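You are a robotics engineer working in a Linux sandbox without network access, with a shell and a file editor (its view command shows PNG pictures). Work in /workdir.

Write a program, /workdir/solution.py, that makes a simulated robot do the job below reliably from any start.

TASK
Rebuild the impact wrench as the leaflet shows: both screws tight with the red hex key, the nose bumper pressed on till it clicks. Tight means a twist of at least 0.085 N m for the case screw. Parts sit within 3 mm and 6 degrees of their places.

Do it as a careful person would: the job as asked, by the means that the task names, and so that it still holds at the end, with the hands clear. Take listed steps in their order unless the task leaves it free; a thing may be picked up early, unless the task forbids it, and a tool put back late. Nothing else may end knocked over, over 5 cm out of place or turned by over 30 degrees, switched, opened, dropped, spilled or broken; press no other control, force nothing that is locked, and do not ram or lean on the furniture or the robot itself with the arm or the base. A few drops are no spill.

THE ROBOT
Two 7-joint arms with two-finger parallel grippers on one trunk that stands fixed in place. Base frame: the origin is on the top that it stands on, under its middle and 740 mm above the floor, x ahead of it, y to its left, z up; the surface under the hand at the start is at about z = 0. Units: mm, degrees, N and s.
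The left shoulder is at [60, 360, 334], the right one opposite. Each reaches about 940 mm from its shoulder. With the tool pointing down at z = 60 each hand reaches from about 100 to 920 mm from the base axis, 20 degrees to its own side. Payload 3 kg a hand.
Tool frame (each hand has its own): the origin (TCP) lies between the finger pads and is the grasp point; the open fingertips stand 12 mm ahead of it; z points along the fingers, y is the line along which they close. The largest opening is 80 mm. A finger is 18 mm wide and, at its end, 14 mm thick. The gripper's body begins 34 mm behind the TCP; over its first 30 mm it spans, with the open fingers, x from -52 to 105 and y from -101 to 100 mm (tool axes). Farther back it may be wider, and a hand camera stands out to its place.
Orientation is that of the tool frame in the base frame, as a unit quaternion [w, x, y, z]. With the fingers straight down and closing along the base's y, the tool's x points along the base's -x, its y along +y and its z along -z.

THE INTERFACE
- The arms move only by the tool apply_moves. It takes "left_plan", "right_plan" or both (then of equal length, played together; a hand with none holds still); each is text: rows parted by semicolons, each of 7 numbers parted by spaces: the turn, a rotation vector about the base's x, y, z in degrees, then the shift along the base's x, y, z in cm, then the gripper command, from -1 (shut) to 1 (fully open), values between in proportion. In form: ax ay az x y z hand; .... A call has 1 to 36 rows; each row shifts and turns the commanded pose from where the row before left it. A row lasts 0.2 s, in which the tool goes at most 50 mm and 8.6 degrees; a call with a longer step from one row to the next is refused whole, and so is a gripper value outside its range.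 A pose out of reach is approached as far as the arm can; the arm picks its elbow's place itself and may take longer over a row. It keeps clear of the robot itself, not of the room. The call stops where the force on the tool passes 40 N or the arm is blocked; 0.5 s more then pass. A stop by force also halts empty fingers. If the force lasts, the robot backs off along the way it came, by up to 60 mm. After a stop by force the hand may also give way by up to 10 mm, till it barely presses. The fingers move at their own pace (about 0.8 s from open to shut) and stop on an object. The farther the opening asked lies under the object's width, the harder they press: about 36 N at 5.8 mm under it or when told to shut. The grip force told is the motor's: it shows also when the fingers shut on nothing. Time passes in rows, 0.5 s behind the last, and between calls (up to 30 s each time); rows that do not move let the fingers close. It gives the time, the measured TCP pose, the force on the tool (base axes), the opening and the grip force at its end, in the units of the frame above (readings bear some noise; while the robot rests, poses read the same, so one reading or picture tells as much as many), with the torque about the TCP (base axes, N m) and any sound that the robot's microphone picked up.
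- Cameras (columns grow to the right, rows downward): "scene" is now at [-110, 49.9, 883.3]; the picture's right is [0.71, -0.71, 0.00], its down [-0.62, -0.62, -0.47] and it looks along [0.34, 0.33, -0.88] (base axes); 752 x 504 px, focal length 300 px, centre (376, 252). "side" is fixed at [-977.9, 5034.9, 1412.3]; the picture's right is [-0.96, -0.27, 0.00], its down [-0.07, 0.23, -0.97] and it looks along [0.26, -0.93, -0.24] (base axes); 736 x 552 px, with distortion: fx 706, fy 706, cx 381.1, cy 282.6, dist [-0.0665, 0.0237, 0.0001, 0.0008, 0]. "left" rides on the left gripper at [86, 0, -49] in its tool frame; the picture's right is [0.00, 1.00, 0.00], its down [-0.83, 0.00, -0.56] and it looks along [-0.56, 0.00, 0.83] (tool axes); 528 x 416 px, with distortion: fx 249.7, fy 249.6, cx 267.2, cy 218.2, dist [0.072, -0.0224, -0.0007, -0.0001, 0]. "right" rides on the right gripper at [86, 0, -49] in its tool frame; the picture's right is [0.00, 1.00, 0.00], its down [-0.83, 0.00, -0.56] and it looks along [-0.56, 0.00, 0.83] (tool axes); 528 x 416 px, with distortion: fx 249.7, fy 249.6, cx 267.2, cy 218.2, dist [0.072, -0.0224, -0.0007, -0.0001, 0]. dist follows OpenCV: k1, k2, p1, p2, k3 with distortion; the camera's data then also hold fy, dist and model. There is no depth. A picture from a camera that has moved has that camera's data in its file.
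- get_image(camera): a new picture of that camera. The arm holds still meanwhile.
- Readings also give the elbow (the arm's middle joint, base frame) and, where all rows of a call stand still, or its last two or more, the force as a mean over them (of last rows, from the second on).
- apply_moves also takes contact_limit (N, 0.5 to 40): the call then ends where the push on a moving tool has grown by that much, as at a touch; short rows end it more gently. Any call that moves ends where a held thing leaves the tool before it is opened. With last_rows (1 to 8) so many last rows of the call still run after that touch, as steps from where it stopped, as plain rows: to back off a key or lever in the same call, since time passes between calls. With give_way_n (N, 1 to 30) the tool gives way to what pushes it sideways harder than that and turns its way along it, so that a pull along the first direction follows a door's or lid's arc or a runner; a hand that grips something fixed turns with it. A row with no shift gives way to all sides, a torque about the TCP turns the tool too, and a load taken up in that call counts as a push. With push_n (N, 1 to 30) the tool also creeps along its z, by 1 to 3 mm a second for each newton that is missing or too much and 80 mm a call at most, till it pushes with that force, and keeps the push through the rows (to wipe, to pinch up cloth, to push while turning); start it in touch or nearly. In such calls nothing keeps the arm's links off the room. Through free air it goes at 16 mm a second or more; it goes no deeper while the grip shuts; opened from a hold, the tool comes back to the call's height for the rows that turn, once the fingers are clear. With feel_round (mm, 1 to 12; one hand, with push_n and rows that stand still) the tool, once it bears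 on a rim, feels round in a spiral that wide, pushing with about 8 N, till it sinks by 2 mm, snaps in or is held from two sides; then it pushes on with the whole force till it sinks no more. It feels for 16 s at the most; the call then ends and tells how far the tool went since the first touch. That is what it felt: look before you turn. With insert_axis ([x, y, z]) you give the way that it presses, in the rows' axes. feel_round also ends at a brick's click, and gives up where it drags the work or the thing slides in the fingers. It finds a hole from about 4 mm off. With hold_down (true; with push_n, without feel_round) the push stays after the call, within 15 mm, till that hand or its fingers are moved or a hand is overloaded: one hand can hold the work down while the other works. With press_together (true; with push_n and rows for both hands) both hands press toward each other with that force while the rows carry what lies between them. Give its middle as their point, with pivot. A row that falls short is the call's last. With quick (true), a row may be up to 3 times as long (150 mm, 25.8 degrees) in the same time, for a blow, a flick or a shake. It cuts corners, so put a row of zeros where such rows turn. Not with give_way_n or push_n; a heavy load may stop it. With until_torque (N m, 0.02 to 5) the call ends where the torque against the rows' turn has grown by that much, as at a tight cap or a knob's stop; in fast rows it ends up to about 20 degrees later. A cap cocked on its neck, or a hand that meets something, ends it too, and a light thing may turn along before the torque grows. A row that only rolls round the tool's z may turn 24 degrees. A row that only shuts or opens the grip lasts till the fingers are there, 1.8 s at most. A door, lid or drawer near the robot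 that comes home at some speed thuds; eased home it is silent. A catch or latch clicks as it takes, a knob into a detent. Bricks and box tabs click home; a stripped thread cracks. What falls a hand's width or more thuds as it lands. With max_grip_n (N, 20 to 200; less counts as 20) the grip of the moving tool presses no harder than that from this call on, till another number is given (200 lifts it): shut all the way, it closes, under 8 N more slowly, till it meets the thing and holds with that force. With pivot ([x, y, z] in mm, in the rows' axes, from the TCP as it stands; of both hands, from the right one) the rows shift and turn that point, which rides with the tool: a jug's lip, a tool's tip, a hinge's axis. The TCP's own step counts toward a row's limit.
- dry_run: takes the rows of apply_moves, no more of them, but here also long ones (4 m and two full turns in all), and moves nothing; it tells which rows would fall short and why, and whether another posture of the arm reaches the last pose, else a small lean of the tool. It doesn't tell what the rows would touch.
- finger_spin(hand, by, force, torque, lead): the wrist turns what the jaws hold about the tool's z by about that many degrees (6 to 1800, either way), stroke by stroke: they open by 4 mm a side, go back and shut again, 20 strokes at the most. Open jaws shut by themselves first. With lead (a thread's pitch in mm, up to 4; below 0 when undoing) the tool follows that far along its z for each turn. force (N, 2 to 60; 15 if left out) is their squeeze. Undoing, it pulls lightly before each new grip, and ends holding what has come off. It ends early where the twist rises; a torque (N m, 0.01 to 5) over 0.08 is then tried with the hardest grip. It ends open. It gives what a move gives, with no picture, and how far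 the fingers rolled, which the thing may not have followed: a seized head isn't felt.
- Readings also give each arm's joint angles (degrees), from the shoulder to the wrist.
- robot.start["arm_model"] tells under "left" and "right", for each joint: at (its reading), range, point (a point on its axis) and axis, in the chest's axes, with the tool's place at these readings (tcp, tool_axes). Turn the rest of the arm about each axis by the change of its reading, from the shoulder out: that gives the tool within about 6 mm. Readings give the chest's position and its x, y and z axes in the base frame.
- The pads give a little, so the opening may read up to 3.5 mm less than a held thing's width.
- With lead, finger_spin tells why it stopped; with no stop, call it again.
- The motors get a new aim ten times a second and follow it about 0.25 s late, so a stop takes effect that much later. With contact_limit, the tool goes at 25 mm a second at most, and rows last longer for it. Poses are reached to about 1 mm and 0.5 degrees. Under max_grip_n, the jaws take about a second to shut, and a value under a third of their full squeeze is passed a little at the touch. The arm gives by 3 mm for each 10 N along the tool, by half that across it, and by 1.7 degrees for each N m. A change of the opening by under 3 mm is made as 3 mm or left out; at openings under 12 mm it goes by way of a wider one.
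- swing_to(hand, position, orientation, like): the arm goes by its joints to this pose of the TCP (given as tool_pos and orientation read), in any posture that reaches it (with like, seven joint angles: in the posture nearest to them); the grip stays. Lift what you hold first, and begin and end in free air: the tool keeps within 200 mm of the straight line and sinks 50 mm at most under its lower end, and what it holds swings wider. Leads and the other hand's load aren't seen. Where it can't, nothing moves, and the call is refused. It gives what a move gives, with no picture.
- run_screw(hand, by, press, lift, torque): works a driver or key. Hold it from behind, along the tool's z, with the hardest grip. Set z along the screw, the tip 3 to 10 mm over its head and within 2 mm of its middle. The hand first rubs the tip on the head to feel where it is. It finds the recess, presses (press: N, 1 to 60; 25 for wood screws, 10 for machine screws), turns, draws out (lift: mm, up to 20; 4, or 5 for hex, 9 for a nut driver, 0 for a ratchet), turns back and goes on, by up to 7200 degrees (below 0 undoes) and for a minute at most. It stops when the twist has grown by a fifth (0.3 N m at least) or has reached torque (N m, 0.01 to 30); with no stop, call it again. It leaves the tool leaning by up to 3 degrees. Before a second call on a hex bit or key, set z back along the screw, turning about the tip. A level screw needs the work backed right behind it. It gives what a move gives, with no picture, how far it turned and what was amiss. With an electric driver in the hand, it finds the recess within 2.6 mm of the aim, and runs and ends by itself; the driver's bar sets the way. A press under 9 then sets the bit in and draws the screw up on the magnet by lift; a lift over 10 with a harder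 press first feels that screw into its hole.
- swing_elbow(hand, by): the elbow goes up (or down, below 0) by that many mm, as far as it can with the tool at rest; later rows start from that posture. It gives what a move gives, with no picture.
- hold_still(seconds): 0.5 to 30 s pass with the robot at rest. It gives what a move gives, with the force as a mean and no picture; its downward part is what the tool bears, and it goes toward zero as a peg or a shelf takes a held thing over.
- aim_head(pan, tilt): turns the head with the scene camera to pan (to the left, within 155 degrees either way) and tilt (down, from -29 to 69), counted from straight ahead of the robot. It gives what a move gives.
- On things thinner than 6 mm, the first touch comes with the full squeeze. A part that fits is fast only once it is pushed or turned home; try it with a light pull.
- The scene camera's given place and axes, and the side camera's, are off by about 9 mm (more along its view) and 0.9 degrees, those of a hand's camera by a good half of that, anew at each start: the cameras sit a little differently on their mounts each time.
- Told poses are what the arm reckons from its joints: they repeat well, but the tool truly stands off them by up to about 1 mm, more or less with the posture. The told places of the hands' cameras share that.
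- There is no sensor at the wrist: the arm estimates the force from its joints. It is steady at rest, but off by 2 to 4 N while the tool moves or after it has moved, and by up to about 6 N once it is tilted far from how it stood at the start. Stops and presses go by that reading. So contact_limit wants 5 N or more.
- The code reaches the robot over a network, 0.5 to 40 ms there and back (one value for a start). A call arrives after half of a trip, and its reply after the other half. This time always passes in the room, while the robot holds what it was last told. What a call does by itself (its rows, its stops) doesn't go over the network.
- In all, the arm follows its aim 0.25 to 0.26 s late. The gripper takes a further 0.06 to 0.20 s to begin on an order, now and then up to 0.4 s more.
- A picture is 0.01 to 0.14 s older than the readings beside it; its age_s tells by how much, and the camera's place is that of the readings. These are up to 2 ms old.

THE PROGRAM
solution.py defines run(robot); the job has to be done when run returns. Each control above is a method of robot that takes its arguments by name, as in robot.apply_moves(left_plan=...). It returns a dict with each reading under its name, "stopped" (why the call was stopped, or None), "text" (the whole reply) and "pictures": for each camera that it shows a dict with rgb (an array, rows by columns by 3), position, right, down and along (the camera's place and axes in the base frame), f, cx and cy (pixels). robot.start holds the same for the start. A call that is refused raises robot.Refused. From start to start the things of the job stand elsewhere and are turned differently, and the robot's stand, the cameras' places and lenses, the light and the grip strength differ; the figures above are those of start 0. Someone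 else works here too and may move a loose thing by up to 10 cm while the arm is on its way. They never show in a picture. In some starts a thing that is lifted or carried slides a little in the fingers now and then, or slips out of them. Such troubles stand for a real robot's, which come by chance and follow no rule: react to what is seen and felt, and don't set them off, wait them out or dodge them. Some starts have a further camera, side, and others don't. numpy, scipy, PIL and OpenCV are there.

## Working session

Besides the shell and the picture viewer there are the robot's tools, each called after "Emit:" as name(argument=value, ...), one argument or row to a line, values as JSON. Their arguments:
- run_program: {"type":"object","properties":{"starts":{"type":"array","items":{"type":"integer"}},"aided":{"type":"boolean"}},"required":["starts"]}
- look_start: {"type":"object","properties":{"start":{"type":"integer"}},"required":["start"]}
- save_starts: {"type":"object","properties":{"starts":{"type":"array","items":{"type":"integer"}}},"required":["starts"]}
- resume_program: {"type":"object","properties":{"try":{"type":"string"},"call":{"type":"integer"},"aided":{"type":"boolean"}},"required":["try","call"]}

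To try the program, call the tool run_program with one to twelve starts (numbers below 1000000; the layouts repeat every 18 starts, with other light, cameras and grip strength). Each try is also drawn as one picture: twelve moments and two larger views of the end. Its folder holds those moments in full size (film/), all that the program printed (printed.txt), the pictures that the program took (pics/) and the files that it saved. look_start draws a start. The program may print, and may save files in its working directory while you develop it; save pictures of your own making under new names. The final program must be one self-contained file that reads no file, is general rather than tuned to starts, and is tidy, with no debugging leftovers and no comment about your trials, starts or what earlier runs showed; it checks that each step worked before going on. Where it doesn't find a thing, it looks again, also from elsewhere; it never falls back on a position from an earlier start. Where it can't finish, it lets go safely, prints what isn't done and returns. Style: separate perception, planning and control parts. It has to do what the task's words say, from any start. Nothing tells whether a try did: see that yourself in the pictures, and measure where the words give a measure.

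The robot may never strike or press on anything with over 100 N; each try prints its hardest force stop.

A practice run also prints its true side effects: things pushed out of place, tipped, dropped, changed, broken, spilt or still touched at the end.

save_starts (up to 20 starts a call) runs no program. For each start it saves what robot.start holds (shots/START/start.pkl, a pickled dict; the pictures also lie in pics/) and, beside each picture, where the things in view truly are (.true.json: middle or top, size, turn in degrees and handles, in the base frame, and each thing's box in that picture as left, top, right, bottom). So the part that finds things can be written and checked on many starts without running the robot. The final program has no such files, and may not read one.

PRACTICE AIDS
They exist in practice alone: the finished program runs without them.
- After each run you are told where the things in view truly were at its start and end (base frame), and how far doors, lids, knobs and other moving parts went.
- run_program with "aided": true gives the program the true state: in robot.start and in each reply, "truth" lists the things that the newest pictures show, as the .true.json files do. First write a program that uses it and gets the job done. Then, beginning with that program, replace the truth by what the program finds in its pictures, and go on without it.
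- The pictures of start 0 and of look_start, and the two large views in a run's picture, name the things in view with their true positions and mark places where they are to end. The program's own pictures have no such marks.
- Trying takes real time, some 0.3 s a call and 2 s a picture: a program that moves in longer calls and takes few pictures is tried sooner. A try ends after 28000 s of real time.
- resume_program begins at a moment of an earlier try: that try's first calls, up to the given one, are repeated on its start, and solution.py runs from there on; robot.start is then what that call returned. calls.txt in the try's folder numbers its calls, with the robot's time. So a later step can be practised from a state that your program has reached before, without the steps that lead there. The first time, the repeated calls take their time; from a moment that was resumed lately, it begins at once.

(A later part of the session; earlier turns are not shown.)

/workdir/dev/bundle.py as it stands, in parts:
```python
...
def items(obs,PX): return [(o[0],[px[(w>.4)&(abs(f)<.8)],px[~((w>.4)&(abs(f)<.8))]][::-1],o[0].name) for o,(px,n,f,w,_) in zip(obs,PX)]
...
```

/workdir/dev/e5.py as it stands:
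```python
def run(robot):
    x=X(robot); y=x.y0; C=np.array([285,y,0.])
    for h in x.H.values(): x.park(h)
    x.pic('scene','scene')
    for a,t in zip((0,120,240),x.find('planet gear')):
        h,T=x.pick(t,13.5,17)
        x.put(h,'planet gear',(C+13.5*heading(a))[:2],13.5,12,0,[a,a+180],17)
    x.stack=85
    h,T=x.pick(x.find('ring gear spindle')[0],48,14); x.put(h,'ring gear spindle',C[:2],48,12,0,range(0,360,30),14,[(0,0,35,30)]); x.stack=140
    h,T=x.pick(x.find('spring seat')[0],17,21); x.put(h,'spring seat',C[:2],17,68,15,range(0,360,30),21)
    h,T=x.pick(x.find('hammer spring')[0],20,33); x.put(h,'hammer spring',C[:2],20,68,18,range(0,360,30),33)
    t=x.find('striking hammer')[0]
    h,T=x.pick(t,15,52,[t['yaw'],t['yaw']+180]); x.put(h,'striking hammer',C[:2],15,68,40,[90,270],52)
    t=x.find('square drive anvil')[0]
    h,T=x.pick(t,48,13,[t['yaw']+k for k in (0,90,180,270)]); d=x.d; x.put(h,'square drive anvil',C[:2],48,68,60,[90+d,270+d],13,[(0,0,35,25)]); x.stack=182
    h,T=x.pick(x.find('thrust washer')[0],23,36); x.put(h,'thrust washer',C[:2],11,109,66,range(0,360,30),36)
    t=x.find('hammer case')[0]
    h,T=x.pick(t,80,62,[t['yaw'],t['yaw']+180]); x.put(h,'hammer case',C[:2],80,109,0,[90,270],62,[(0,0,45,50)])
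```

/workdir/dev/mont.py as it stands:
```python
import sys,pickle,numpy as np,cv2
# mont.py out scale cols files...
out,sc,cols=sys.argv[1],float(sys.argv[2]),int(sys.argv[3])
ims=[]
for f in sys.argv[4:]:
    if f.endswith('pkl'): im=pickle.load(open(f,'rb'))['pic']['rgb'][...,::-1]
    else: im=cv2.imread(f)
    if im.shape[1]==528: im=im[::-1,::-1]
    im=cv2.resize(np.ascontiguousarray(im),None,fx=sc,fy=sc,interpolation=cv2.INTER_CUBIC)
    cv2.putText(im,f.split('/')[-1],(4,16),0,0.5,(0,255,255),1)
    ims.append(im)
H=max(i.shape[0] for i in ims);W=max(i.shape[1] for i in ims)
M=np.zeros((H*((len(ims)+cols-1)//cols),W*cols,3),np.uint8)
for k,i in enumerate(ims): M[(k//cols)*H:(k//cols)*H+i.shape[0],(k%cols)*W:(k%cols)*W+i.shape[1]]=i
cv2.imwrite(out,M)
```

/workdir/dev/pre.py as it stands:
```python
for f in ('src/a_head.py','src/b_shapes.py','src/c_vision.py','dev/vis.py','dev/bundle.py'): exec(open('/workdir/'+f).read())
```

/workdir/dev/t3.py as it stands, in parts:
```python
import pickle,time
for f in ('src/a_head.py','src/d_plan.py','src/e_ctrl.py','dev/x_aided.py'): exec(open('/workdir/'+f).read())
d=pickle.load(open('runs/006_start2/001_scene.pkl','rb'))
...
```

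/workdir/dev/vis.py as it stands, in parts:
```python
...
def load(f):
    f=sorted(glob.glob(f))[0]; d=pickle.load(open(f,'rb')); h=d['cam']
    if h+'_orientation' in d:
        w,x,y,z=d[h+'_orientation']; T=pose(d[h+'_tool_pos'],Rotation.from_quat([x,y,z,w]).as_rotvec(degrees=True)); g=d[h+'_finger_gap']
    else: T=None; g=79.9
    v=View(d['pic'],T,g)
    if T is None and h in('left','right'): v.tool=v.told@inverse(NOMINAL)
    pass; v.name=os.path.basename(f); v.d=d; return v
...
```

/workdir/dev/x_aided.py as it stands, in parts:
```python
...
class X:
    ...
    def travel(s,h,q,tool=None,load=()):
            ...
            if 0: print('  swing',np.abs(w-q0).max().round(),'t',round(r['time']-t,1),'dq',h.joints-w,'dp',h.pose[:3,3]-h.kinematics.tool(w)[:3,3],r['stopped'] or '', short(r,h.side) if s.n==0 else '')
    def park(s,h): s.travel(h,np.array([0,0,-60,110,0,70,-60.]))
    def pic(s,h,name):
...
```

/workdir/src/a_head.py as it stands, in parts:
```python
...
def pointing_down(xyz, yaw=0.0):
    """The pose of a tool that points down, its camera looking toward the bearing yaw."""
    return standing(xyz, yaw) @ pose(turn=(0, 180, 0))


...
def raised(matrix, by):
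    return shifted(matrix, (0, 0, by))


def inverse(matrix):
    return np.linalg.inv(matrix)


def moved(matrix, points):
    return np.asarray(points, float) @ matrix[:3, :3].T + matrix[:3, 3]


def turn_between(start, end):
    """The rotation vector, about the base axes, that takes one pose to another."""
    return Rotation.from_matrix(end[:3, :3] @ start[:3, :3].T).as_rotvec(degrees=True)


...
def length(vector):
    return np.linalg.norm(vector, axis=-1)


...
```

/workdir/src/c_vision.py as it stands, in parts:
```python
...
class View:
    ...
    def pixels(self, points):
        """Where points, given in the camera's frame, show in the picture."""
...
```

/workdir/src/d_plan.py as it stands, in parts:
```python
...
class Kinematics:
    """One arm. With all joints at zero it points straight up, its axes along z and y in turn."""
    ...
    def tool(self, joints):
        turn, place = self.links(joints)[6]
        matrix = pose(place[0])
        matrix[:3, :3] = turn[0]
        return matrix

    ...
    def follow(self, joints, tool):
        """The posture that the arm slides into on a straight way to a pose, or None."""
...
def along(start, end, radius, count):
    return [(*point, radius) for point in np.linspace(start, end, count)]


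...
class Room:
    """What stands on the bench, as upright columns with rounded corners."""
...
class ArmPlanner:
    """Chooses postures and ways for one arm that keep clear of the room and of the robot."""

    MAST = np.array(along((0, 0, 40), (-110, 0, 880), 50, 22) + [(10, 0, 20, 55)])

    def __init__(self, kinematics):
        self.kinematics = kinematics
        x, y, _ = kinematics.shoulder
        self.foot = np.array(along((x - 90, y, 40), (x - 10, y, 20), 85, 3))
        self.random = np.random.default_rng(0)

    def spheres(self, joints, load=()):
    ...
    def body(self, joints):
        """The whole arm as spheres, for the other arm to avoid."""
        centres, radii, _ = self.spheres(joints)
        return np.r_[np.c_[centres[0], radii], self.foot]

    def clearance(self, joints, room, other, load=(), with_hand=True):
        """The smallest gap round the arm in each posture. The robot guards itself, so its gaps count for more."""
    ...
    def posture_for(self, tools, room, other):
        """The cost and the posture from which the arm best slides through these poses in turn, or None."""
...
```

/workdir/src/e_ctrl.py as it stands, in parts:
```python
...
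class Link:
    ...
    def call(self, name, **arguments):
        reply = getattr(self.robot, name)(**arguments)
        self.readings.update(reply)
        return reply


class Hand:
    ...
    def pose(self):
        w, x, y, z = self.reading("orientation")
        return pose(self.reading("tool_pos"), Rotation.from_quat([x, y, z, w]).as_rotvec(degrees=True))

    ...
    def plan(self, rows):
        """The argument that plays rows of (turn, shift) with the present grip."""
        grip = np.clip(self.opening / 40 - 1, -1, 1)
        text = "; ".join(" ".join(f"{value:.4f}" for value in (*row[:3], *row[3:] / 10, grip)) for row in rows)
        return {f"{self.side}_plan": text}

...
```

View /workdir/m1.png

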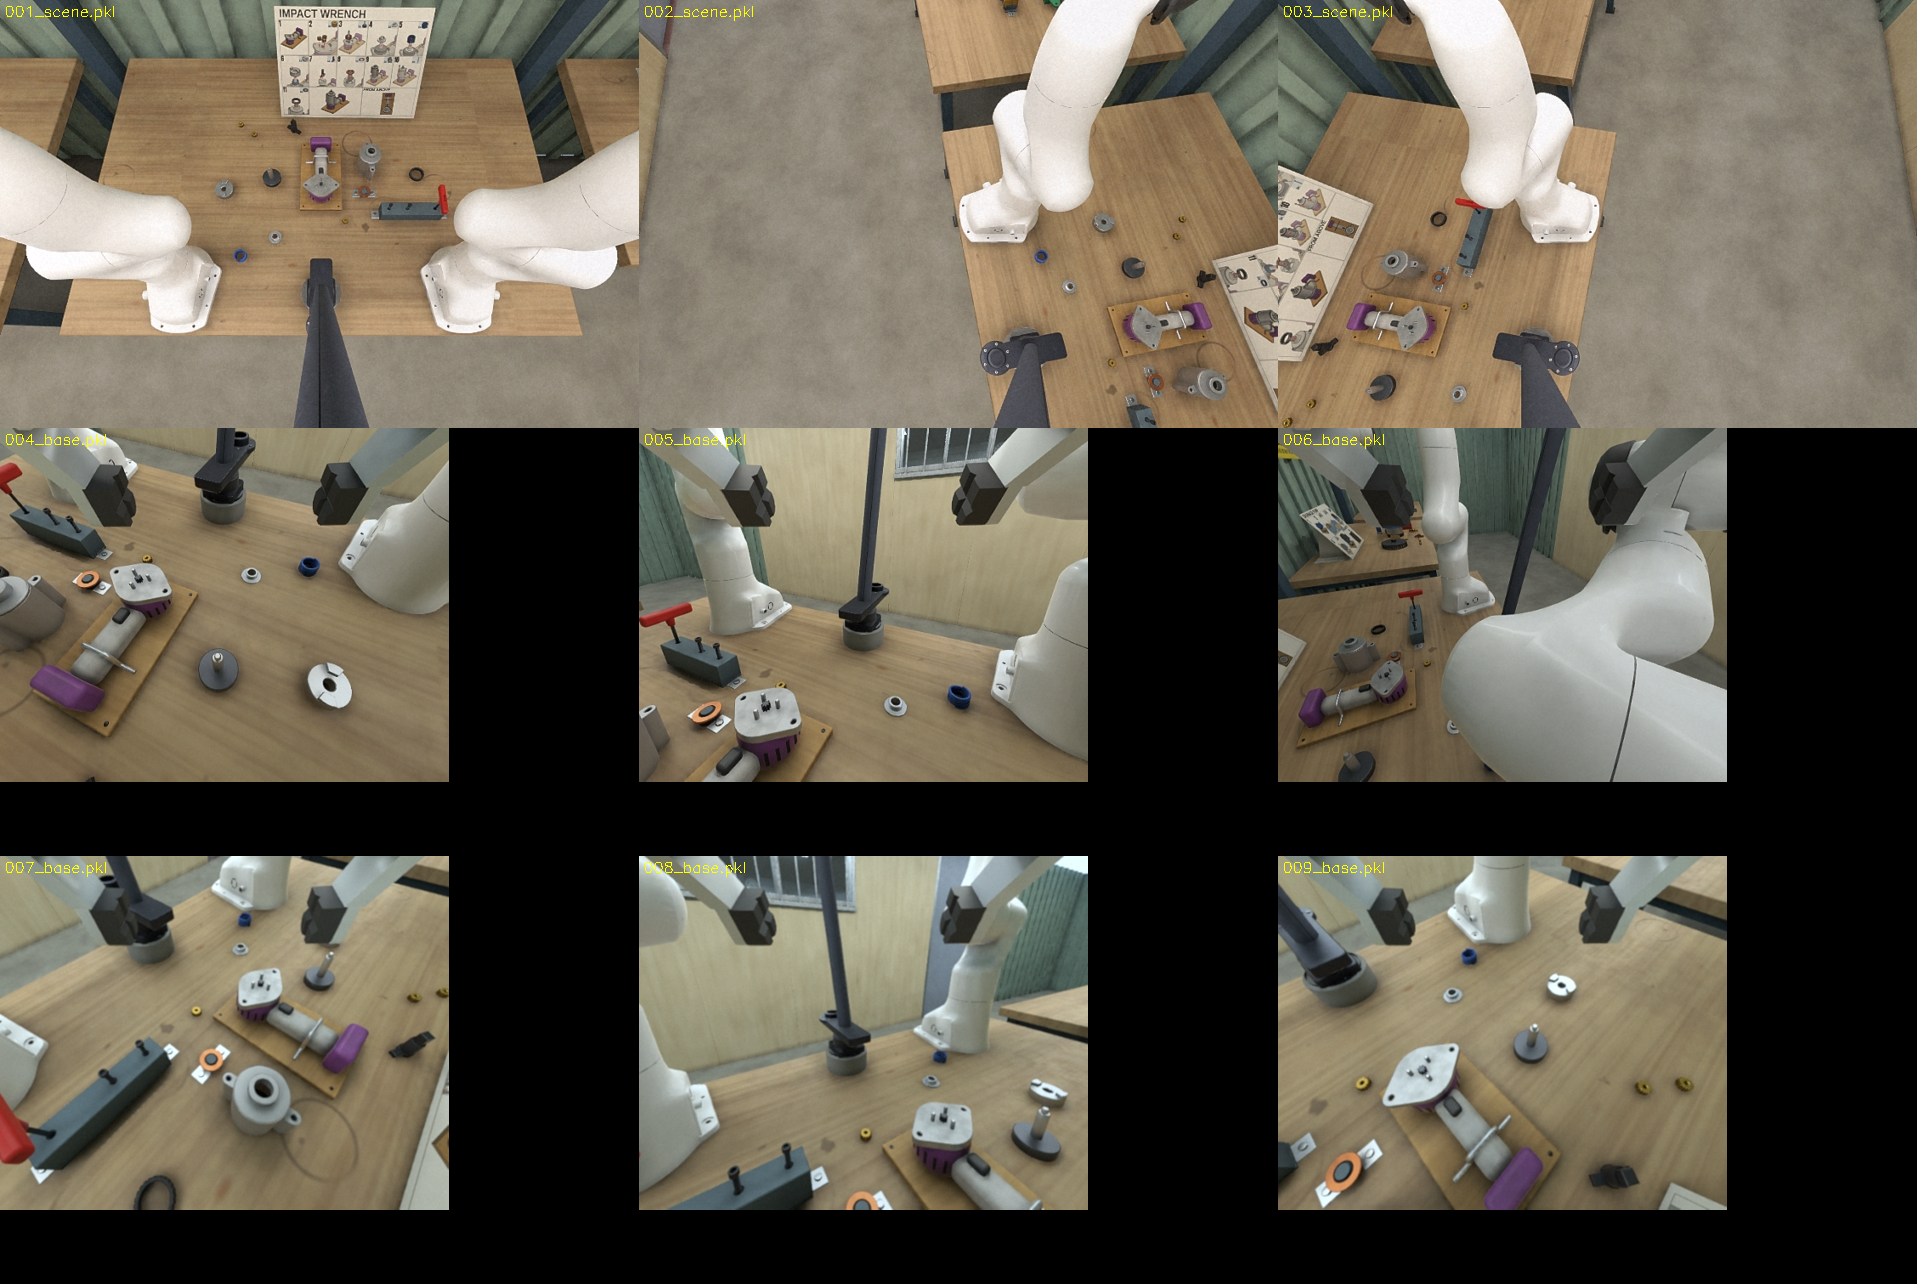

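```bash
cd /workdir && cat > dev/t7.py <<'EOF'
exec(open('/workdir/dev/pre.py').read()); exec(open('/workdir/src/d_plan.py').read())
V=[load('runs/009_start2/%03d*'%i) for i in range(1,10)]
def tri(obs):
    A=[];b=[]
    for i,u,w in obs:
        v=V[i-1]; px=np.array([u,w])/0.85
        if v.size[0]==528: px=v.size-1-px
        e=v.camera[:3,3]; lens=np.array([[v.focal[0],0,v.centre[0]],[0,v.focal[1],v.centre[1]],[0,0,1]]); f=cv2.undistortPoints(px.reshape(1,1,2).astype(float),lens,v.dist)[0,0]; r=v.camera[:3,:3]@[*f,1]; r/=length(r)
        M=np.eye(3)-np.outer(r,r); A.append(M); b.append(M@e)
    return np.linalg.lstsq(np.concatenate(A),np.concatenate(b),rcond=None)[0]
print('arm tip',tri([(1,321,260),(2,1066-639,349),(3,1495-1278,349),(4,208,485-428),(5,848-639,612-428)]))
print('pole foot',tri([(4,218,465-428),(5,866-639,598-428),(8,846-639,1030-856)]))
for v in V[:3]: print(v.told[:3,3])
ims=[]
d=V[0].d; K={h:Kinematics(pickle.load(open('shots/2/start.pkl','rb'))['arm_model'][h],d['chest position']) for h in ('left','right')}
for v in [V[i] for i in (0,1,3,4,5,7)]:
    im=np.ascontiguousarray(v.rgb[...,::-1].astype(np.uint8)); S=[ArmPlanner.MAST]+[ArmPlanner(K[h]).body(np.array(v.d[h+'_joint angles'])) for h in K]
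    for s in np.concatenate(S):
        c=moved(inverse(v.camera),s[:3])
        if c[2]>s[3]*1.6 and abs(c[0])<1.4*c[2] and abs(c[1])<1.2*c[2]:
            u=np.cross(c,[0,1,0]);u/=length(u);w=np.cross(c,u);w/=length(w);a=np.linspace(0,6.28,30)[:,None]
            cv2.polylines(im,[v.pixels(c+s[3]*(np.cos(a)*u+np.sin(a)*w)).astype(np.int32)],1,(0,0,255),1,cv2.LINE_AA)
    cv2.imwrite('/tmp/%s.png'%v.name[:3],im)
EOF
python3 dev/t7.py; python3 dev/mont.py m1.png 0.85 3 /tmp/00[124568].png
```

```text
arm tip [ 75.19   0.41 103.59]
pole foot [  2.82   0.57 105.54]
[-99.3   0.1 875.3]
[-149.3   59.7  875.3]
[-149.3  -59.7  875.4]
```

View /workdir/m1.png

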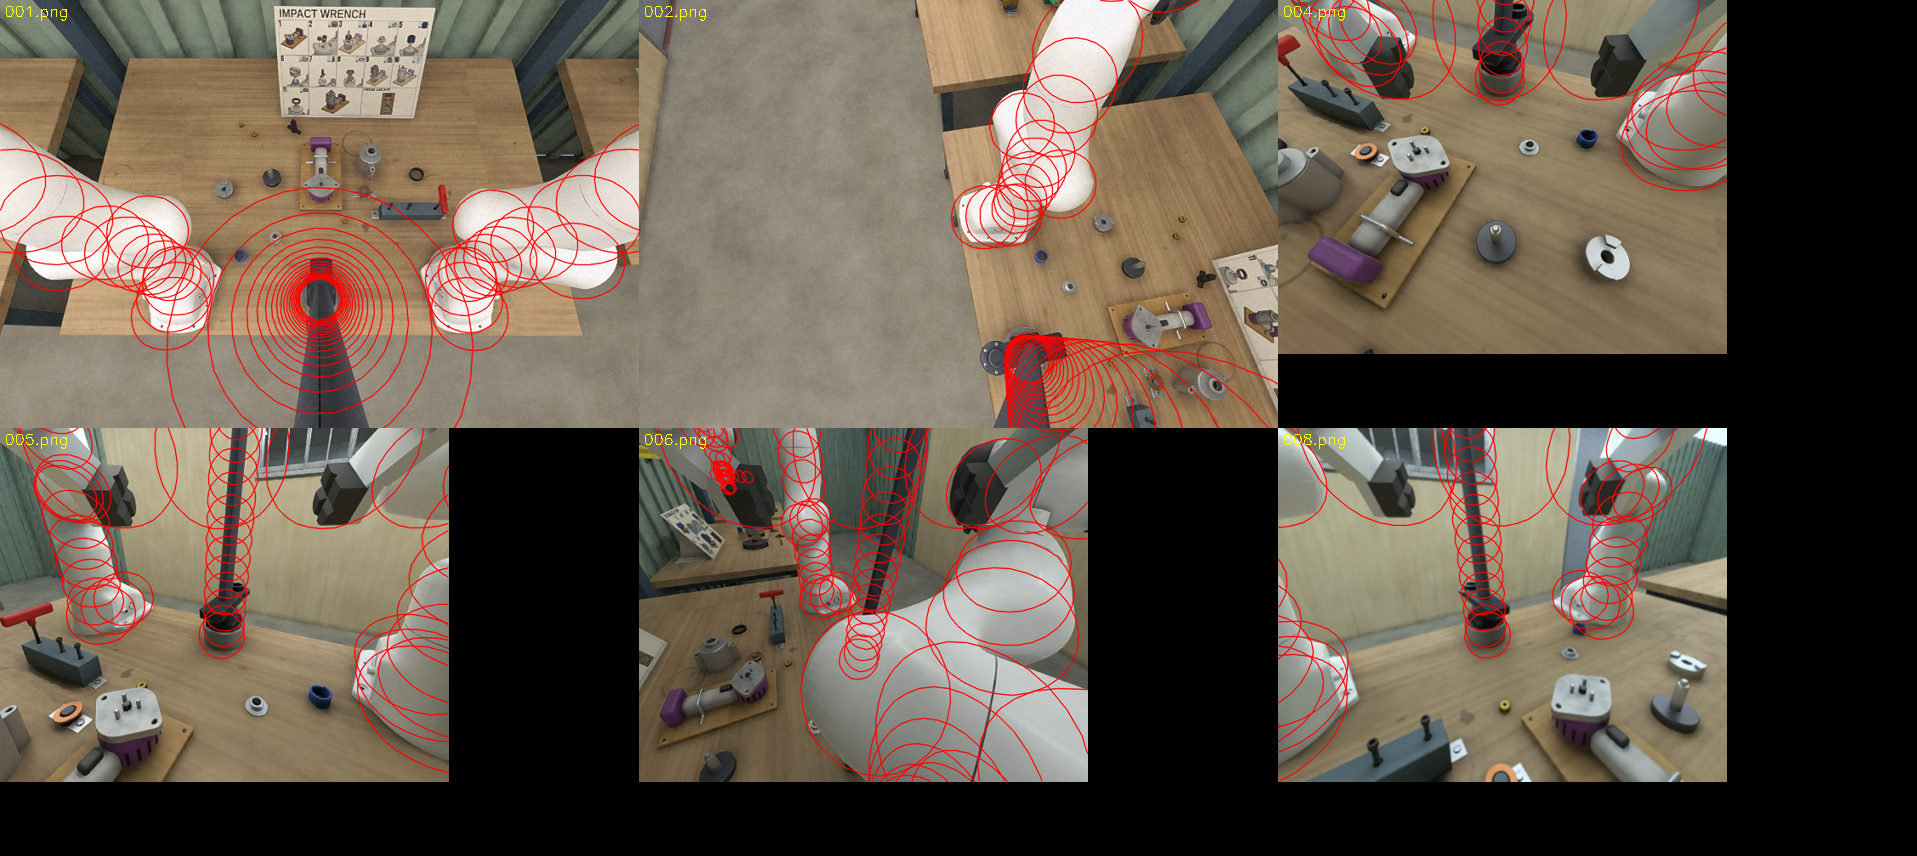

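```bash
cd /workdir && python3 - <<'EOF'
s=open('src/d_plan.py').read()
s=s.replace("MAST = np.array(along((0, 0, 40), (-110, 0, 880), 50, 22) + [(10, 0, 20, 55)])","MAST = np.array(along((3, 0, 105), (-135, 0, 830), 26, 28) + along((-60, 0, 100), (60, 0, 100), 28, 5) + [(0, 0, 35, 52)])")
open('src/d_plan.py','w').write(s)
EOF
cat > dev/t8.py <<'EOF'
import pickle,time
exec(open('/workdir/src/a_head.py').read()); exec(open('/workdir/src/d_plan.py').read())
np.set_printoptions(precision=0,suppress=True,linewidth=150)
d=pickle.load(open('/workdir/shots/0/start.pkl','rb'))
K={h:Kinematics(d['arm_model'][h],d['chest position']) for h in ('left','right')}
P={h:ArmPlanner(K[h]) for h in K}
print(K['left'].range.T,K['right'].range.T)
room=Room([])
parks={a:np.array([-a,15,0,115,0,50,-60.]) for a in (45,90,135)}
for a in parks: print(a,K['left'].tool(parks[a])[:3,3],K['right'].tool(parks[a])[:3,3])
for nm,p in dict(spring=(102,217,20),spring2=(207,336,20),anvil=(158,281,48),anvil2=(142,467,48),gear=(122,195,13),spindle=(233,499,48),spindleR=(149,-251,48),hammer=(89,198,15),bumper=(100,-226,13),key=(225,-410,112),screw=(225,-335,72),case=(117,-171,80),spring3=(83,73,20),seat=(205,315,17)).items():
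  print(nm,p)
  for h,o in (('left','right'),('right','left')):
    for a in parks:
        other=P[o].body(parks[a]); res=[]
        for yaw in range(0,360,20):
            T=pointing_down(p,yaw); r=P[h].posture_for([raised(T,70),T],room,other)
            if r: res.append((round(r[0]),yaw,r[1]))
        res.sort(key=lambda r:r[0])
        if res: print('   ',h,a,len(res),res[0],[r[1] for r in res])
        if np.hypot(p[0]-60,p[1]-K[h].shoulder[1])<350: break
EOF
time python3 dev/t8.py
```

```text
[[-164.  -99. -164.    6. -164.  -33. -209.]
 [ 164.   99.  164.  174.  164.  179.  119.]] [[-164.  -99. -164.    6. -164.  -33. -209.]
 [ 164.   99.  164.  174.  164.  179.  119.]]
45 [482. 782. 227.] [ 482. -782.  227.]
90 [ 60. 957. 227.] [  60. -957.  227.]
135 [-362.  782.  227.] [-362. -782.  227.]
spring (102, 217, 20)
    right 90 8 (0, 80, array([ 87.,  27.,  -1., 121.,   1.,  32.,   5.])) [80, 120, 140, 100, 160, 340, 60, 240]
    right 135 8 (4, 120, array([ 86.,  27.,   0., 121.,  -0.,  32., -34.])) [120, 80, 100, 140, 160, 340, 60, 240]
spring2 (207, 336, 20)
    right 135 9 (18, 140, array([ 63.,  48.,  19.,  86., -18.,  49., -52.])) [140, 200, 40, 160, 220, 180, 120, 20, 300]
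anvil (158, 281, 48)
    right 135 5 (19, 140, array([ 80.,  33.,   1., 105.,  -1.,  42., -58.])) [140, 160, 100, 120, 180]
anvil2 (142, 467, 48)
gear (122, 195, 13)
    left 45 18 (56, 80, array([ 132.,    6.,  -73.,  166., -156.,  -13.,  -64.])) [80, 140, 0, 60, 100, 120, 180, 240, 260, 320, 340, 160, 40, 220, 280, 20, 200, 300]
    right 45 18 (19, 0, array([ 85.,  25.,  -1., 125.,   1.,  29.,  83.])) [0, 60, 80, 100, 120, 140, 160, 180, 240, 260, 340, 40, 220, 280, 20, 200, 320, 300]
    right 90 18 (0, 100, array([ 83.,  25.,   1., 125.,  -1.,  29., -16.])) [100, 120, 160, 340, 80, 140, 60, 240, 260, 0, 180, 40, 220, 280, 320, 20, 200, 300]
    right 135 18 (0, 100, array([ 83.,  25.,   1., 125.,  -1.,  29., -16.])) [100, 120, 160, 340, 80, 140, 60, 240, 260, 0, 180, 40, 220, 280, 320, 20, 200, 300]
spindle (233, 499, 48)
    left 45 18 (41, 280, array([  45.,   10.,  -92.,  159., -155.,  -24.,   29.])) [280, 0, 20, 40, 60, 80, 100, 120, 140, 160, 180, 200, 220, 240, 260, 300, 340, 320]
spindleR (149, -251, 48)
    left 90 8 (22, 100, array([  81.,   29.,    1.,  112.,   -0.,   39., -178.])) [100, 220, 280, 0, 180, 200, 240, 260]
    left 135 8 (0, 200, array([ 83.,  29.,  -1., 112.,   1.,  39., -79.])) [200, 260, 220, 240, 100, 280, 0, 180]
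hammer (89, 198, 15)
    right 45 12 (20, 100, array([ 87.,  25.,  -0., 125.,   0.,  30., -13.])) [100, 160, 340, 60, 80, 120, 140, 240, 40, 220, 260, 320]
    right 90 12 (2, 120, array([ 78.,  25.,   8., 125.,  -7.,  30., -28.])) [120, 100, 80, 140, 60, 240, 160, 340, 40, 220, 260, 320]
    right 135 12 (2, 120, array([ 78.,  25.,   8., 125.,  -7.,  30., -28.])) [120, 100, 80, 140, 60, 240, 160, 340, 40, 220, 260, 320]
bumper (100, -226, 13)
    left 90 6 (6, 220, array([ 88.,  29.,  -2., 119.,   2.,  32., -55.])) [220, 240, 260, 280, 20, 200]
    left 135 6 (12, 220, array([ 88.,  29.,  -2., 119.,   2.,  32., -55.])) [220, 240, 260, 280, 20, 200]
key (225, -410, 112)
    left 135 3 (59, 160, array([  49.,   81.,   83.,   48.,  -79.,   90., -103.])) [160, 220, 340]
screw (225, -335, 72)
    left 135 14 (7, 160, array([  57.,   44.,   25.,   85.,  -21.,   55., -112.])) [160, 220, 180, 200, 240, 140, 320, 340, 60, 120, 300, 260, 80, 40]
    right 45 9 (77, 40, array([  74.,  -24.,  -50.,  170.,  143.,  -31., -160.])) [40, 60, 120, 160, 180, 220, 240, 300, 340]
case (117, -171, 80)
    left 45 18 (0, 80, array([  83.,   14.,    0.,  131.,   -0.,   36., -196.])) [80, 140, 260, 320, 100, 120, 220, 240, 280, 300, 20, 200, 60, 160, 340, 0, 180, 40]
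    left 90 18 (0, 20, array([ 83.,  14.,   0., 131.,  -0.,  36., 104.])) [20, 80, 140, 200, 260, 320, 0, 100, 120, 160, 180, 220, 240, 280, 300, 340, 60, 40]
    left 135 18 (0, 20, array([ 83.,  14.,   0., 131.,  -0.,  36., 104.])) [20, 80, 140, 200, 260, 320, 0, 100, 120, 160, 180, 220, 240, 280, 300, 340, 60, 40]
    right 45 7 (46, 240, array([   6.,  -19.,   55.,  164., -149.,  -31.,  -28.])) [240, 120, 300, 0, 180, 140, 160]
spring3 (83, 73, 20)
    left 45 3 (53, 220, array([ 118.,   16.,  -39.,  146., -154.,  -24.,   95.])) [220, 240, 260]
    right 45 3 (34, 220, array([  27.,   19.,   53.,  148.,  -38.,   25., -106.])) [220, 240, 260]
    right 90 3 (34, 220, array([  27.,   19.,   53.,  148.,  -38.,   25., -106.])) [220, 240, 260]
    right 135 3 (34, 220, array([  27.,   19.,   53.,  148.,  -38.,   25., -106.])) [220, 240, 260]
seat (205, 315, 17)
    right 135 9 (5, 160, array([ 64.,  44.,  16.,  93., -16.,  46., -73.])) [160, 140, 180, 200, 120, 20, 300, 40, 220]
real	0m11.599s
user	0m10.058s
sys	0m1.188s
```

```bash
cd /workdir && python3 - <<'EOF'
s=open('dev/x_aided.py').read()
s=s.replace("np.array([0,0,-60,110,0,70,-60.])","np.array([40,-20,-120,115,0,55,-60.])")
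open('dev/x_aided.py','w').write(s)
s=open('dev/e5.py').read()
s=s.replace("20,68,18","20,68,19").replace("17,68,15","17,68,16").replace("15,68,40","15,68,41")
open('dev/e5.py','w').write(s)
s=open('dev/t8.py').read()
s=s.replace("parks={a:np.array([-a,15,0,115,0,50,-60.]) for a in (45,90,135)}","parks={a:np.array([a,-20,-80-a,115,0,55,-60.]) for a in (10,40,70)}")
s+='''
print('lean')
for h,o,p in (('left','right',(142,467,48)),('left','right',(142,467,25)),('left','right',(142,467,13)),('right','left',(225,-410,112))):
  for lean in (-30,-15,15,30):
    other=P[o].body(parks[40]); res=[]
    for yaw in range(0,360,20):
        T=pointing_down(p,yaw)@pose(turn=(0,lean,0)); r=P[h].posture_for([T@pose((0,0,-70)),T],room,other)
        if r: res.append((round(r[0]),yaw,r[1]))
    res.sort(key=lambda r:r[0])
    if res: print('   ',p,lean,len(res),res[0],[r[1] for r in res])
'''
open('dev/t8.py','w').write(s)
EOF
python3 dev/t8.py | cut -c1-170; cat src/a_head.py src/d_plan.py src/e_ctrl.py dev/x_aided.py dev/e5.py > solution.py; tail -5 runs/008_start2/calls.txt | cut -c1-150
```

```text
[[-164.  -99. -164.    6. -164.  -33. -209.]
 [ 164.   99.  164.  174.  164.  179.  119.]] [[-164.  -99. -164.    6. -164.  -33. -209.]
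 [ 164.   99.  164.  174.  164.  179.  119.]]
10 [149. 941. 371.] [ 149. -941.  372.]
40 [165. 936. 271.] [ 165. -936.  271.]
70 [168. 923. 197.] [ 168. -923.  197.]
spring (102, 217, 20)
    right 40 8 (10, 120, array([ 86.,  27.,   0., 121.,  -0.,  32., -34.])) [120, 80, 100, 140, 160, 340, 60, 240]
    right 70 8 (0, 80, array([ 87.,  27.,  -1., 121.,   1.,  32.,   5.])) [80, 120, 140, 100, 160, 340, 60, 240]
spring2 (207, 336, 20)
    right 10 9 (27, 160, array([ 38.,  64.,  56.,  83., -57.,  63., -55.])) [160, 180, 140, 200, 40, 220, 120, 300, 20]
    right 40 9 (15, 160, array([ 56.,  50.,  28.,  85., -28.,  51., -67.])) [160, 180, 140, 200, 40, 220, 120, 20, 300]
anvil (158, 281, 48)
    right 10 5 (31, 100, array([ 56.,  37.,  28., 104., -24.,  45.,  -4.])) [100, 160, 120, 140, 180]
    right 40 5 (18, 120, array([ 73.,  33.,   9., 105.,  -7.,  42., -34.])) [120, 160, 180, 140, 100]
    right 70 5 (25, 100, array([ 82.,  33.,  -1., 105.,   0.,  42., -19.])) [100, 140, 160, 120, 180]
anvil2 (142, 467, 48)
gear (122, 195, 13)
    left 10 18 (56, 80, array([ 132.,    6.,  -73.,  166., -156.,  -13.,  -64.])) [80, 140, 0, 60, 100, 120, 180, 240, 260, 320, 340, 160, 40, 220, 280, 20, 200, 300]
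    right 10 18 (13, 100, array([ 83.,  25.,   1., 125.,  -1.,  29., -16.])) [100, 160, 340, 60, 80, 120, 140, 240, 260, 0, 180, 40, 220, 280, 320, 20, 200, 300]
    right 40 18 (0, 100, array([ 83.,  25.,   1., 125.,  -1.,  29., -16.])) [100, 120, 160, 340, 80, 140, 60, 240, 260, 0, 180, 40, 220, 280, 320, 20, 200, 300]
    right 70 18 (0, 100, array([ 83.,  25.,   1., 125.,  -1.,  29., -16.])) [100, 120, 160, 340, 80, 140, 60, 240, 260, 0, 180, 40, 220, 280, 320, 20, 200, 300]
spindle (233, 499, 48)
    left 10 18 (41, 280, array([  45.,   10.,  -92.,  159., -155.,  -24.,   29.])) [280, 0, 20, 40, 60, 80, 100, 120, 140, 160, 180, 200, 220, 240, 260, 300, 340, 320]
spindleR (149, -251, 48)
    left 10 8 (24, 100, array([  81.,   29.,    1.,  112.,   -0.,   39., -178.])) [100, 200, 220, 260, 280, 0, 180, 240]
    left 40 8 (1, 200, array([ 83.,  29.,  -1., 112.,   1.,  39., -79.])) [200, 260, 220, 240, 100, 280, 0, 180]
    left 70 8 (0, 200, array([ 83.,  29.,  -1., 112.,   1.,  39., -79.])) [200, 260, 220, 240, 100, 280, 0, 180]
hammer (89, 198, 15)
    right 40 12 (5, 100, array([ 82.,  25.,   5., 125.,  -4.,  30., -10.])) [100, 120, 80, 140, 60, 240, 160, 340, 40, 220, 260, 320]
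    right 70 12 (2, 120, array([ 78.,  25.,   8., 125.,  -7.,  30., -28.])) [120, 100, 80, 140, 60, 240, 160, 340, 40, 220, 260, 320]
bumper (100, -226, 13)
    left 40 6 (18, 220, array([ 88.,  29.,  -2., 119.,   2.,  32., -55.])) [220, 240, 260, 280, 20, 200]
    left 70 6 (6, 220, array([ 88.,  29.,  -2., 119.,   2.,  32., -55.])) [220, 240, 260, 280, 20, 200]
key (225, -410, 112)
    left 10 5 (59, 100, array([  49.,   81.,   83.,   48.,  -79.,   90., -163.])) [100, 160, 220, 280, 340]
    left 40 3 (59, 160, array([  49.,   81.,   83.,   48.,  -79.,   90., -103.])) [160, 220, 340]
screw (225, -335, 72)
    left 10 13 (19, 60, array([  34.,   64.,   63.,   82.,  -59.,   70., -196.])) [60, 140, 200, 320, 180, 240, 160, 220, 340, 120, 300, 80, 260]
    left 40 14 (7, 160, array([  57.,   44.,   25.,   85.,  -21.,   55., -112.])) [160, 220, 180, 200, 240, 140, 320, 340, 60, 120, 300, 260, 80, 40]
    left 70 14 (25, 140, array([  74.,   41.,    3.,   86.,   -2.,   53., -142.])) [140, 180, 200, 240, 260, 320, 120, 160, 220, 300, 340, 80, 40, 60]
    right 10 9 (77, 40, array([  74.,  -24.,  -50.,  170.,  143.,  -31., -160.])) [40, 60, 120, 160, 180, 220, 240, 300, 340]
case (117, -171, 80)
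    left 10 18 (0, 20, array([ 83.,  14.,   0., 131.,  -0.,  36., 104.])) [20, 80, 200, 260, 100, 220, 240, 280, 120, 300, 0, 180, 60, 140, 320, 160, 340, 40]
    left 40 18 (0, 20, array([ 83.,  14.,   0., 131.,  -0.,  36., 104.])) [20, 80, 140, 200, 260, 320, 0, 100, 120, 160, 180, 220, 240, 280, 300, 340, 60, 40]
    left 70 18 (0, 20, array([ 83.,  14.,   0., 131.,  -0.,  36., 104.])) [20, 80, 140, 200, 260, 320, 0, 100, 120, 160, 180, 220, 240, 280, 300, 340, 60, 40]
    right 10 7 (46, 240, array([   6.,  -19.,   55.,  164., -149.,  -31.,  -28.])) [240, 120, 300, 0, 180, 140, 160]
spring3 (83, 73, 20)
    left 10 3 (53, 220, array([ 118.,   16.,  -39.,  146., -154.,  -24.,   95.])) [220, 240, 260]
    right 10 3 (34, 220, array([  27.,   19.,   53.,  148.,  -38.,   25., -106.])) [220, 240, 260]
    right 40 3 (34, 220, array([  27.,   19.,   53.,  148.,  -38.,   25., -106.])) [220, 240, 260]
    right 70 3 (34, 220, array([  27.,   19.,   53.,  148.,  -38.,   25., -106.])) [220, 240, 260]
seat (205, 315, 17)
    right 10 9 (18, 140, array([ 40.,  56.,  47.,  90., -47.,  56., -37.])) [140, 200, 160, 120, 180, 300, 20, 40, 220]
    right 40 9 (5, 140, array([ 62.,  44.,  18.,  92., -18.,  46., -52.])) [140, 200, 160, 180, 120, 20, 300, 40, 220]
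lean
    (142, 467, 48) -30 1 (46, 240, array([   5.,  -84.,  -94.,  170.,  -68.,  101., -124.])) [240]
    (142, 467, 48) -15 6 (48, 200, array([-95.,   7.,  61., 162., 160., -31.,   5.])) [200, 260, 220, 240, 280, 180]
    (142, 467, 48) 15 3 (58, 0, array([ -82.,    4.,   55.,  164.,  159.,  -29., -187.])) [0, 100, 20]
    (142, 467, 48) 30 1 (63, 60, array([ 62.,  94., -85., 169.,  73., 113., -52.])) [60]
    (142, 467, 25) -30 4 (38, 220, array([-161.,   54.,   89.,  171.,  -62.,   76., -142.])) [220, 200, 240, 260]
    (142, 467, 25) -15 6 (40, 220, array([-88.,  13.,  47., 160., 158., -27.,  20.])) [220, 200, 240, 260, 180, 280]
    (142, 467, 25) 15 3 (49, 0, array([ -52.,    8.,   27.,  164.,  155.,  -24., -181.])) [0, 100, 20]
    (142, 467, 25) 30 4 (54, 20, array([ 85.,  86., -77., 171.,  74.,  96., -67.])) [20, 80, 40, 60]
    (142, 467, 13) -30 4 (36, 220, array([-158.,   50.,   85.,  171.,  -64.,   72., -142.])) [220, 200, 240, 260]
    (142, 467, 13) -15 6 (36, 220, array([-82.,  15.,  41., 160., 156., -25.,  23.])) [220, 240, 200, 260, 180, 280]
    (142, 467, 13) 15 3 (46, 0, array([ -44.,   11.,   20.,  164.,  153.,  -22., -178.])) [0, 20, 100]
    (142, 467, 13) 30 4 (51, 20, array([ 81.,  73., -77., 171.,  72.,  84., -64.])) [20, 80, 40, 60]
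    (225, -410, 112) -30 3 (35, 160, array([  38.,  -49.,  -66.,  166.,  -36.,   79., -145.])) [160, 180, 200]
    (225, -410, 112) 30 3 (35, 0, array([ 54., -64., -73., 164., -49.,  94.,  35.])) [0, 340, 320]
144 150.7 s get_image
145 151.8 s apply_moves
146 153.4 s apply_moves
147 154.9 s apply_moves
148 154.9 s get_image
```

Emit:
run_program(
  starts=[2],
  aided=true,
)

```text
start 2: the program crashed; ended at 169 s after 153 calls; force stops 0; side effects: none; picture: runs/010_start2/film.png
truly, at the start (base frame, mm): planet gear middle [488.0, 207.0, 5.0], turned 170.0 degrees; planet gear middle [204.0, -68.0, 5.0], turned -76.0 degrees; planet gear middle [524.0, 251.0, 5.0], turned -5.0 degrees; ring gear spindle middle [336.0, 144.0, 34.0], turned -145.0 degrees; spring seat middle [157.0, 127.0, 6.0], turned 157.0 degrees; hammer spring middle [102.0, 217.0, 11.0], turned -16.0 degrees; striking hammer middle [296.0, 279.0, 13.0], turned 177.0 degrees; square drive anvil middle [506.0, 84.0, 25.0], turned 147.0 degrees; thrust washer middle [290.0, -125.0, 14.0], turned -90.0 degrees; hammer case middle [379.0, -139.0, 46.0], turned -172.0 degrees; case screw middle [225.0, -185.0, 40.0], turned -90.0 degrees; case screw middle [225.0, -235.0, 40.0], turned -90.0 degrees; nose bumper middle [349.0, -284.0, 6.0], turned -13.0 degrees; leaflet middle [648.0, -86.0, 133.0], turned -91.0 degrees; red hex key middle [225.0, -310.0, 62.0], turned 0.0 degrees
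truly, at the end (base frame, mm): planet gear middle [299.0, 0.0, 75.0], turned 80.0 degrees; planet gear middle [278.0, 12.0, 75.0], turned 164.0 degrees; planet gear middle [278.0, -12.0, 75.0], turned -126.0 degrees; ring gear spindle middle [285.0, 0.0, 104.0], turned -174.0 degrees; spring seat middle [285.0, 0.0, 93.0], turned 157.0 degrees; hammer spring middle [102.0, 217.0, 11.0], turned -16.0 degrees; striking hammer middle [296.0, 279.0, 13.0], turned 177.0 degrees; square drive anvil middle [506.0, 84.0, 25.0], turned 147.0 degrees; thrust washer middle [290.0, -125.0, 14.0], turned -90.0 degrees; hammer case middle [377.0, -97.0, 46.0], turned 176.0 degrees; case screw middle [225.0, -185.0, 40.0], turned -90.0 degrees; case screw middle [225.0, -235.0, 40.0], turned -90.0 degrees; nose bumper middle [349.0, -284.0, 6.0], turned -13.0 degrees; cross plate middle [235.0, 1144.0, 29.0], turned -90.0 degrees; cross plate middle [235.0, 1188.0, 29.0], turned -90.0 degrees; cross plate middle [235.0, 1232.0, 29.0], turned -90.0 degrees
el
    try: r=h.swing(w,tool if i==len(way)-1 else None)
           ~~~~~~~^^^^^^^^^^^^^^^^^^^^^^^^^^^^^^^^^^^
  File "solution.py", line 442, in swing
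    return self.link.call("swing_to", hand=self.side, position=tool[:3, 3].tolist(),
           ~~~~~~~~~~~~~~^^^^^^^^^^^^^^^^^^^^^^^^^^^^^^^^^^^^^^^^^^^^^^^^^^^^^^^^^^^
                          orientation=[float(v) for v in (w, x, y, z)], like=[float(q) for q in joints])
                          ^^^^^^^^^^^^^^^^^^^^^^^^^^^^^^^^^^^^^^^^^^^^^^^^^^^^^^^^^^^^^^^^^^^^^^^^^^^^^^
  File "solution.py", line 367, in call
    reply = getattr(self.robot, name)(**arguments)
           ~~~~~~~~~~~~^^
Refused: it found no way there; nothing moved

During handling of the above exception, another exception occurred:

Traceback (most recent call last):
  File "solution.py", line 547, in run
    h,T=x.pick(x.find('hammer spring')[0],20,33); x.put(h,'hammer spring',C[:2],20,68,19,range(0,360,30),33)
        ~~~~~~^^^^^^^^^^^^^^^^^^^^^^^^^^^^^^^^^^
  File "solution.py", line 513, in pick
    T=pointing_down(p,yaw); s.travel(h,q,raised(T,up)); h.opening=80; h.glide(raised(T,up)); s.pic(h,t['name'].split()[-1]+'_hover')
                            ~~~~~~~~^^^^^^^^^^^^^^^^^^
  File "solution.py", line 488, in travel
    for k in (1,2,3,4): r=h.swing(q0+(w-q0)*k/4)
                          ~~~~~~~^^^^^^^^^^^^^^^
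  File "solution.py", line 442, in swing
    return self.link.call("swing_to", hand=self.side, position=tool[:3, 3].tolist(),
           ~~~~~~~~~~~~~~^^^^^^^^^^^^^^^^^^^^^^^^^^^^^^^^^^^^^^^^^^^^^^^^^^^^^^^^^^^
  File "solution.py", line 367, in call
    reply = getattr(self.robot, name)(**arguments)
Refused: it found no way there; nothing moved
```

```bash
cd /workdir && cut -c1-260 runs/010_start2/printed.txt | grep -E "PICK|PUT|best|feel|MOVED|REFUSED"; tail -4 runs/010_start2/calls.txt; cat > dev/e7.py <<'EOF'
def dry(h,*T):
    rows=[];s=h.pose
    for t in T: rows.append(np.r_[turn_between(s,t),t[:3,3]-s[:3,3]]); s=t
    return h.link.call('dry_run',**h.plan(rows))['text'].replace('\n',' | ')
def run(robot):
    x=X(robot); L,R=x.H['left'],x.H['right']
    print(L.joints,R.joints,R.pose[:3,3])
    for h in x.H.values(): x.park(h)
    print(L.joints,R.joints,R.pose[:3,3])
    T=pointing_down((300,100,250),120); r=R.planner.posture_for([T,T],x.room(),x.other(R)); x.travel(R,r[1],T); print(R.joints)
    for p in ((200,150,90),(160,180,90),(130,200,90),(102,217,90),(102,217,20),(207,336,20),(158,281,48),(83,73,20),(60,40,20),(130,290,48)):
        for yaw in (80,120,160):
            T=pointing_down(p,yaw); q=R.kinematics.follow(R.joints,T)
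            c=R.planner.clearance(q,Room([]),x.other(R))[0] if q is not None else None
            print(p,yaw,q,c,dry(R,raised(T,250-p[2]),T))
EOF
cat src/a_head.py src/d_plan.py src/e_ctrl.py dev/x_aided.py dev/e7.py > solution.py
```

```text
PICK planet gear [488.  207.   13.5]
  best (np.float64(6.030518848683446), 'left', 270, array([ 18.9,  13.7,   0.7, 145.9,  -0.4,  20.4, -70. ]), np.float64(27.09845502265513))
PUT planet gear [298.5   0.   83.5]
  best (np.float64(3.3549619824504173), 'left', 180, array([  60.1,    4.6,   -3.5,  150.6,    0.7,   24.8, -124. ]), np.float64(38.5))
PICK planet gear [204.  -68.   13.5]
  best (np.float64(51.73648639611883), 'left', 60, array([120.5,  19.8, -43.6, 144.6,  34.1,  24.6, 107. ]), np.float64(5.92367252920296))
PUT planet gear [278.2  11.7  83.5]
  best (np.float64(8.102504450540346), 'left', 300, array([ 40.7,   2. ,  16.9, 154.4,  -1.5,  23.7,  -1. ]), np.float64(28.65810249763558))
  feel [-0.4  0.6 -0.4] time: 70.3 | tool_pos: [277.9, 12.3, 83.1] | orientation: [0.002, 0.501, 0.866, -0.001] | contact_force: [0.7, 0.3, 3.1] | mean force: [0.49, 1.52, 8.77] | wrist_torque: [-0.05, 0.05, 0.11] | finger_gap: 16.3 | finger_force: 35.9 | join
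PICK planet gear [524.  251.   13.5]
  best (np.float64(1.822452891078875), 'left', 0, array([ 11.6,  16.1,   1.5, 141.7,  -1.1,  22.2,  14. ]), np.float64(28.304754864664492))
PUT planet gear [278.2 -11.7  83.5]
  best (np.float64(4.494007792379677), 'left', 240, array([ 64.1,   4.5,  -4.4, 150.7,   0.8,  24.8, -61. ]), np.float64(28.647236277689945))
PICK ring gear spindle [336. 144.  48.]
  best (np.float64(6.040385636734967), 'left', 240, array([ 37.8,  -5.5,   0.3, 165.2,   0.1,  20.3, -82. ]), np.float64(49.471254821469095))
PUT ring gear spindle [285.   0. 118.]
  best (np.float64(4.384980941669645), 'left', 210, array([ 73.7,  -2.6, -15.9, 151.6,  -1.4,  30.9, -91. ]), np.float64(61.0))
PICK spring seat [157. 127.  17.]
  best (np.float64(35.07486198816521), 'right', 180, array([ 121.7,   23.8,  -39.3,  136.2,   32.2,   28.7, -124. ]), np.float64(32.46070674158662))
PUT spring seat [285.   0. 103.]
  best (np.float64(3.891263166370239), 'right', 180, array([  65.2,   -6.2,   -7.4,  151. ,   -1.4,   35.1, -121. ]), np.float64(30.0))
PICK hammer spring [102. 217.  20.]
  best (np.float64(16.484466187285108), 'right', 150, array([ 85.6,  26.9,   0.3, 121. ,  -0.2,  32.1, -64. ]), np.float64(100.73885745594883))
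  REFUSED it found no way there; nothing moved [  62.3   -8.1   -4.4  150.4   -1.5   37.8 -120.6] [ 85.6  26.9   0.3 121.   -0.2  32.1 -64. ]
148 165.8 s get_image
149 167.1 s swing_to
150 168.2 s swing_to
151 169.2 s swing_to
```

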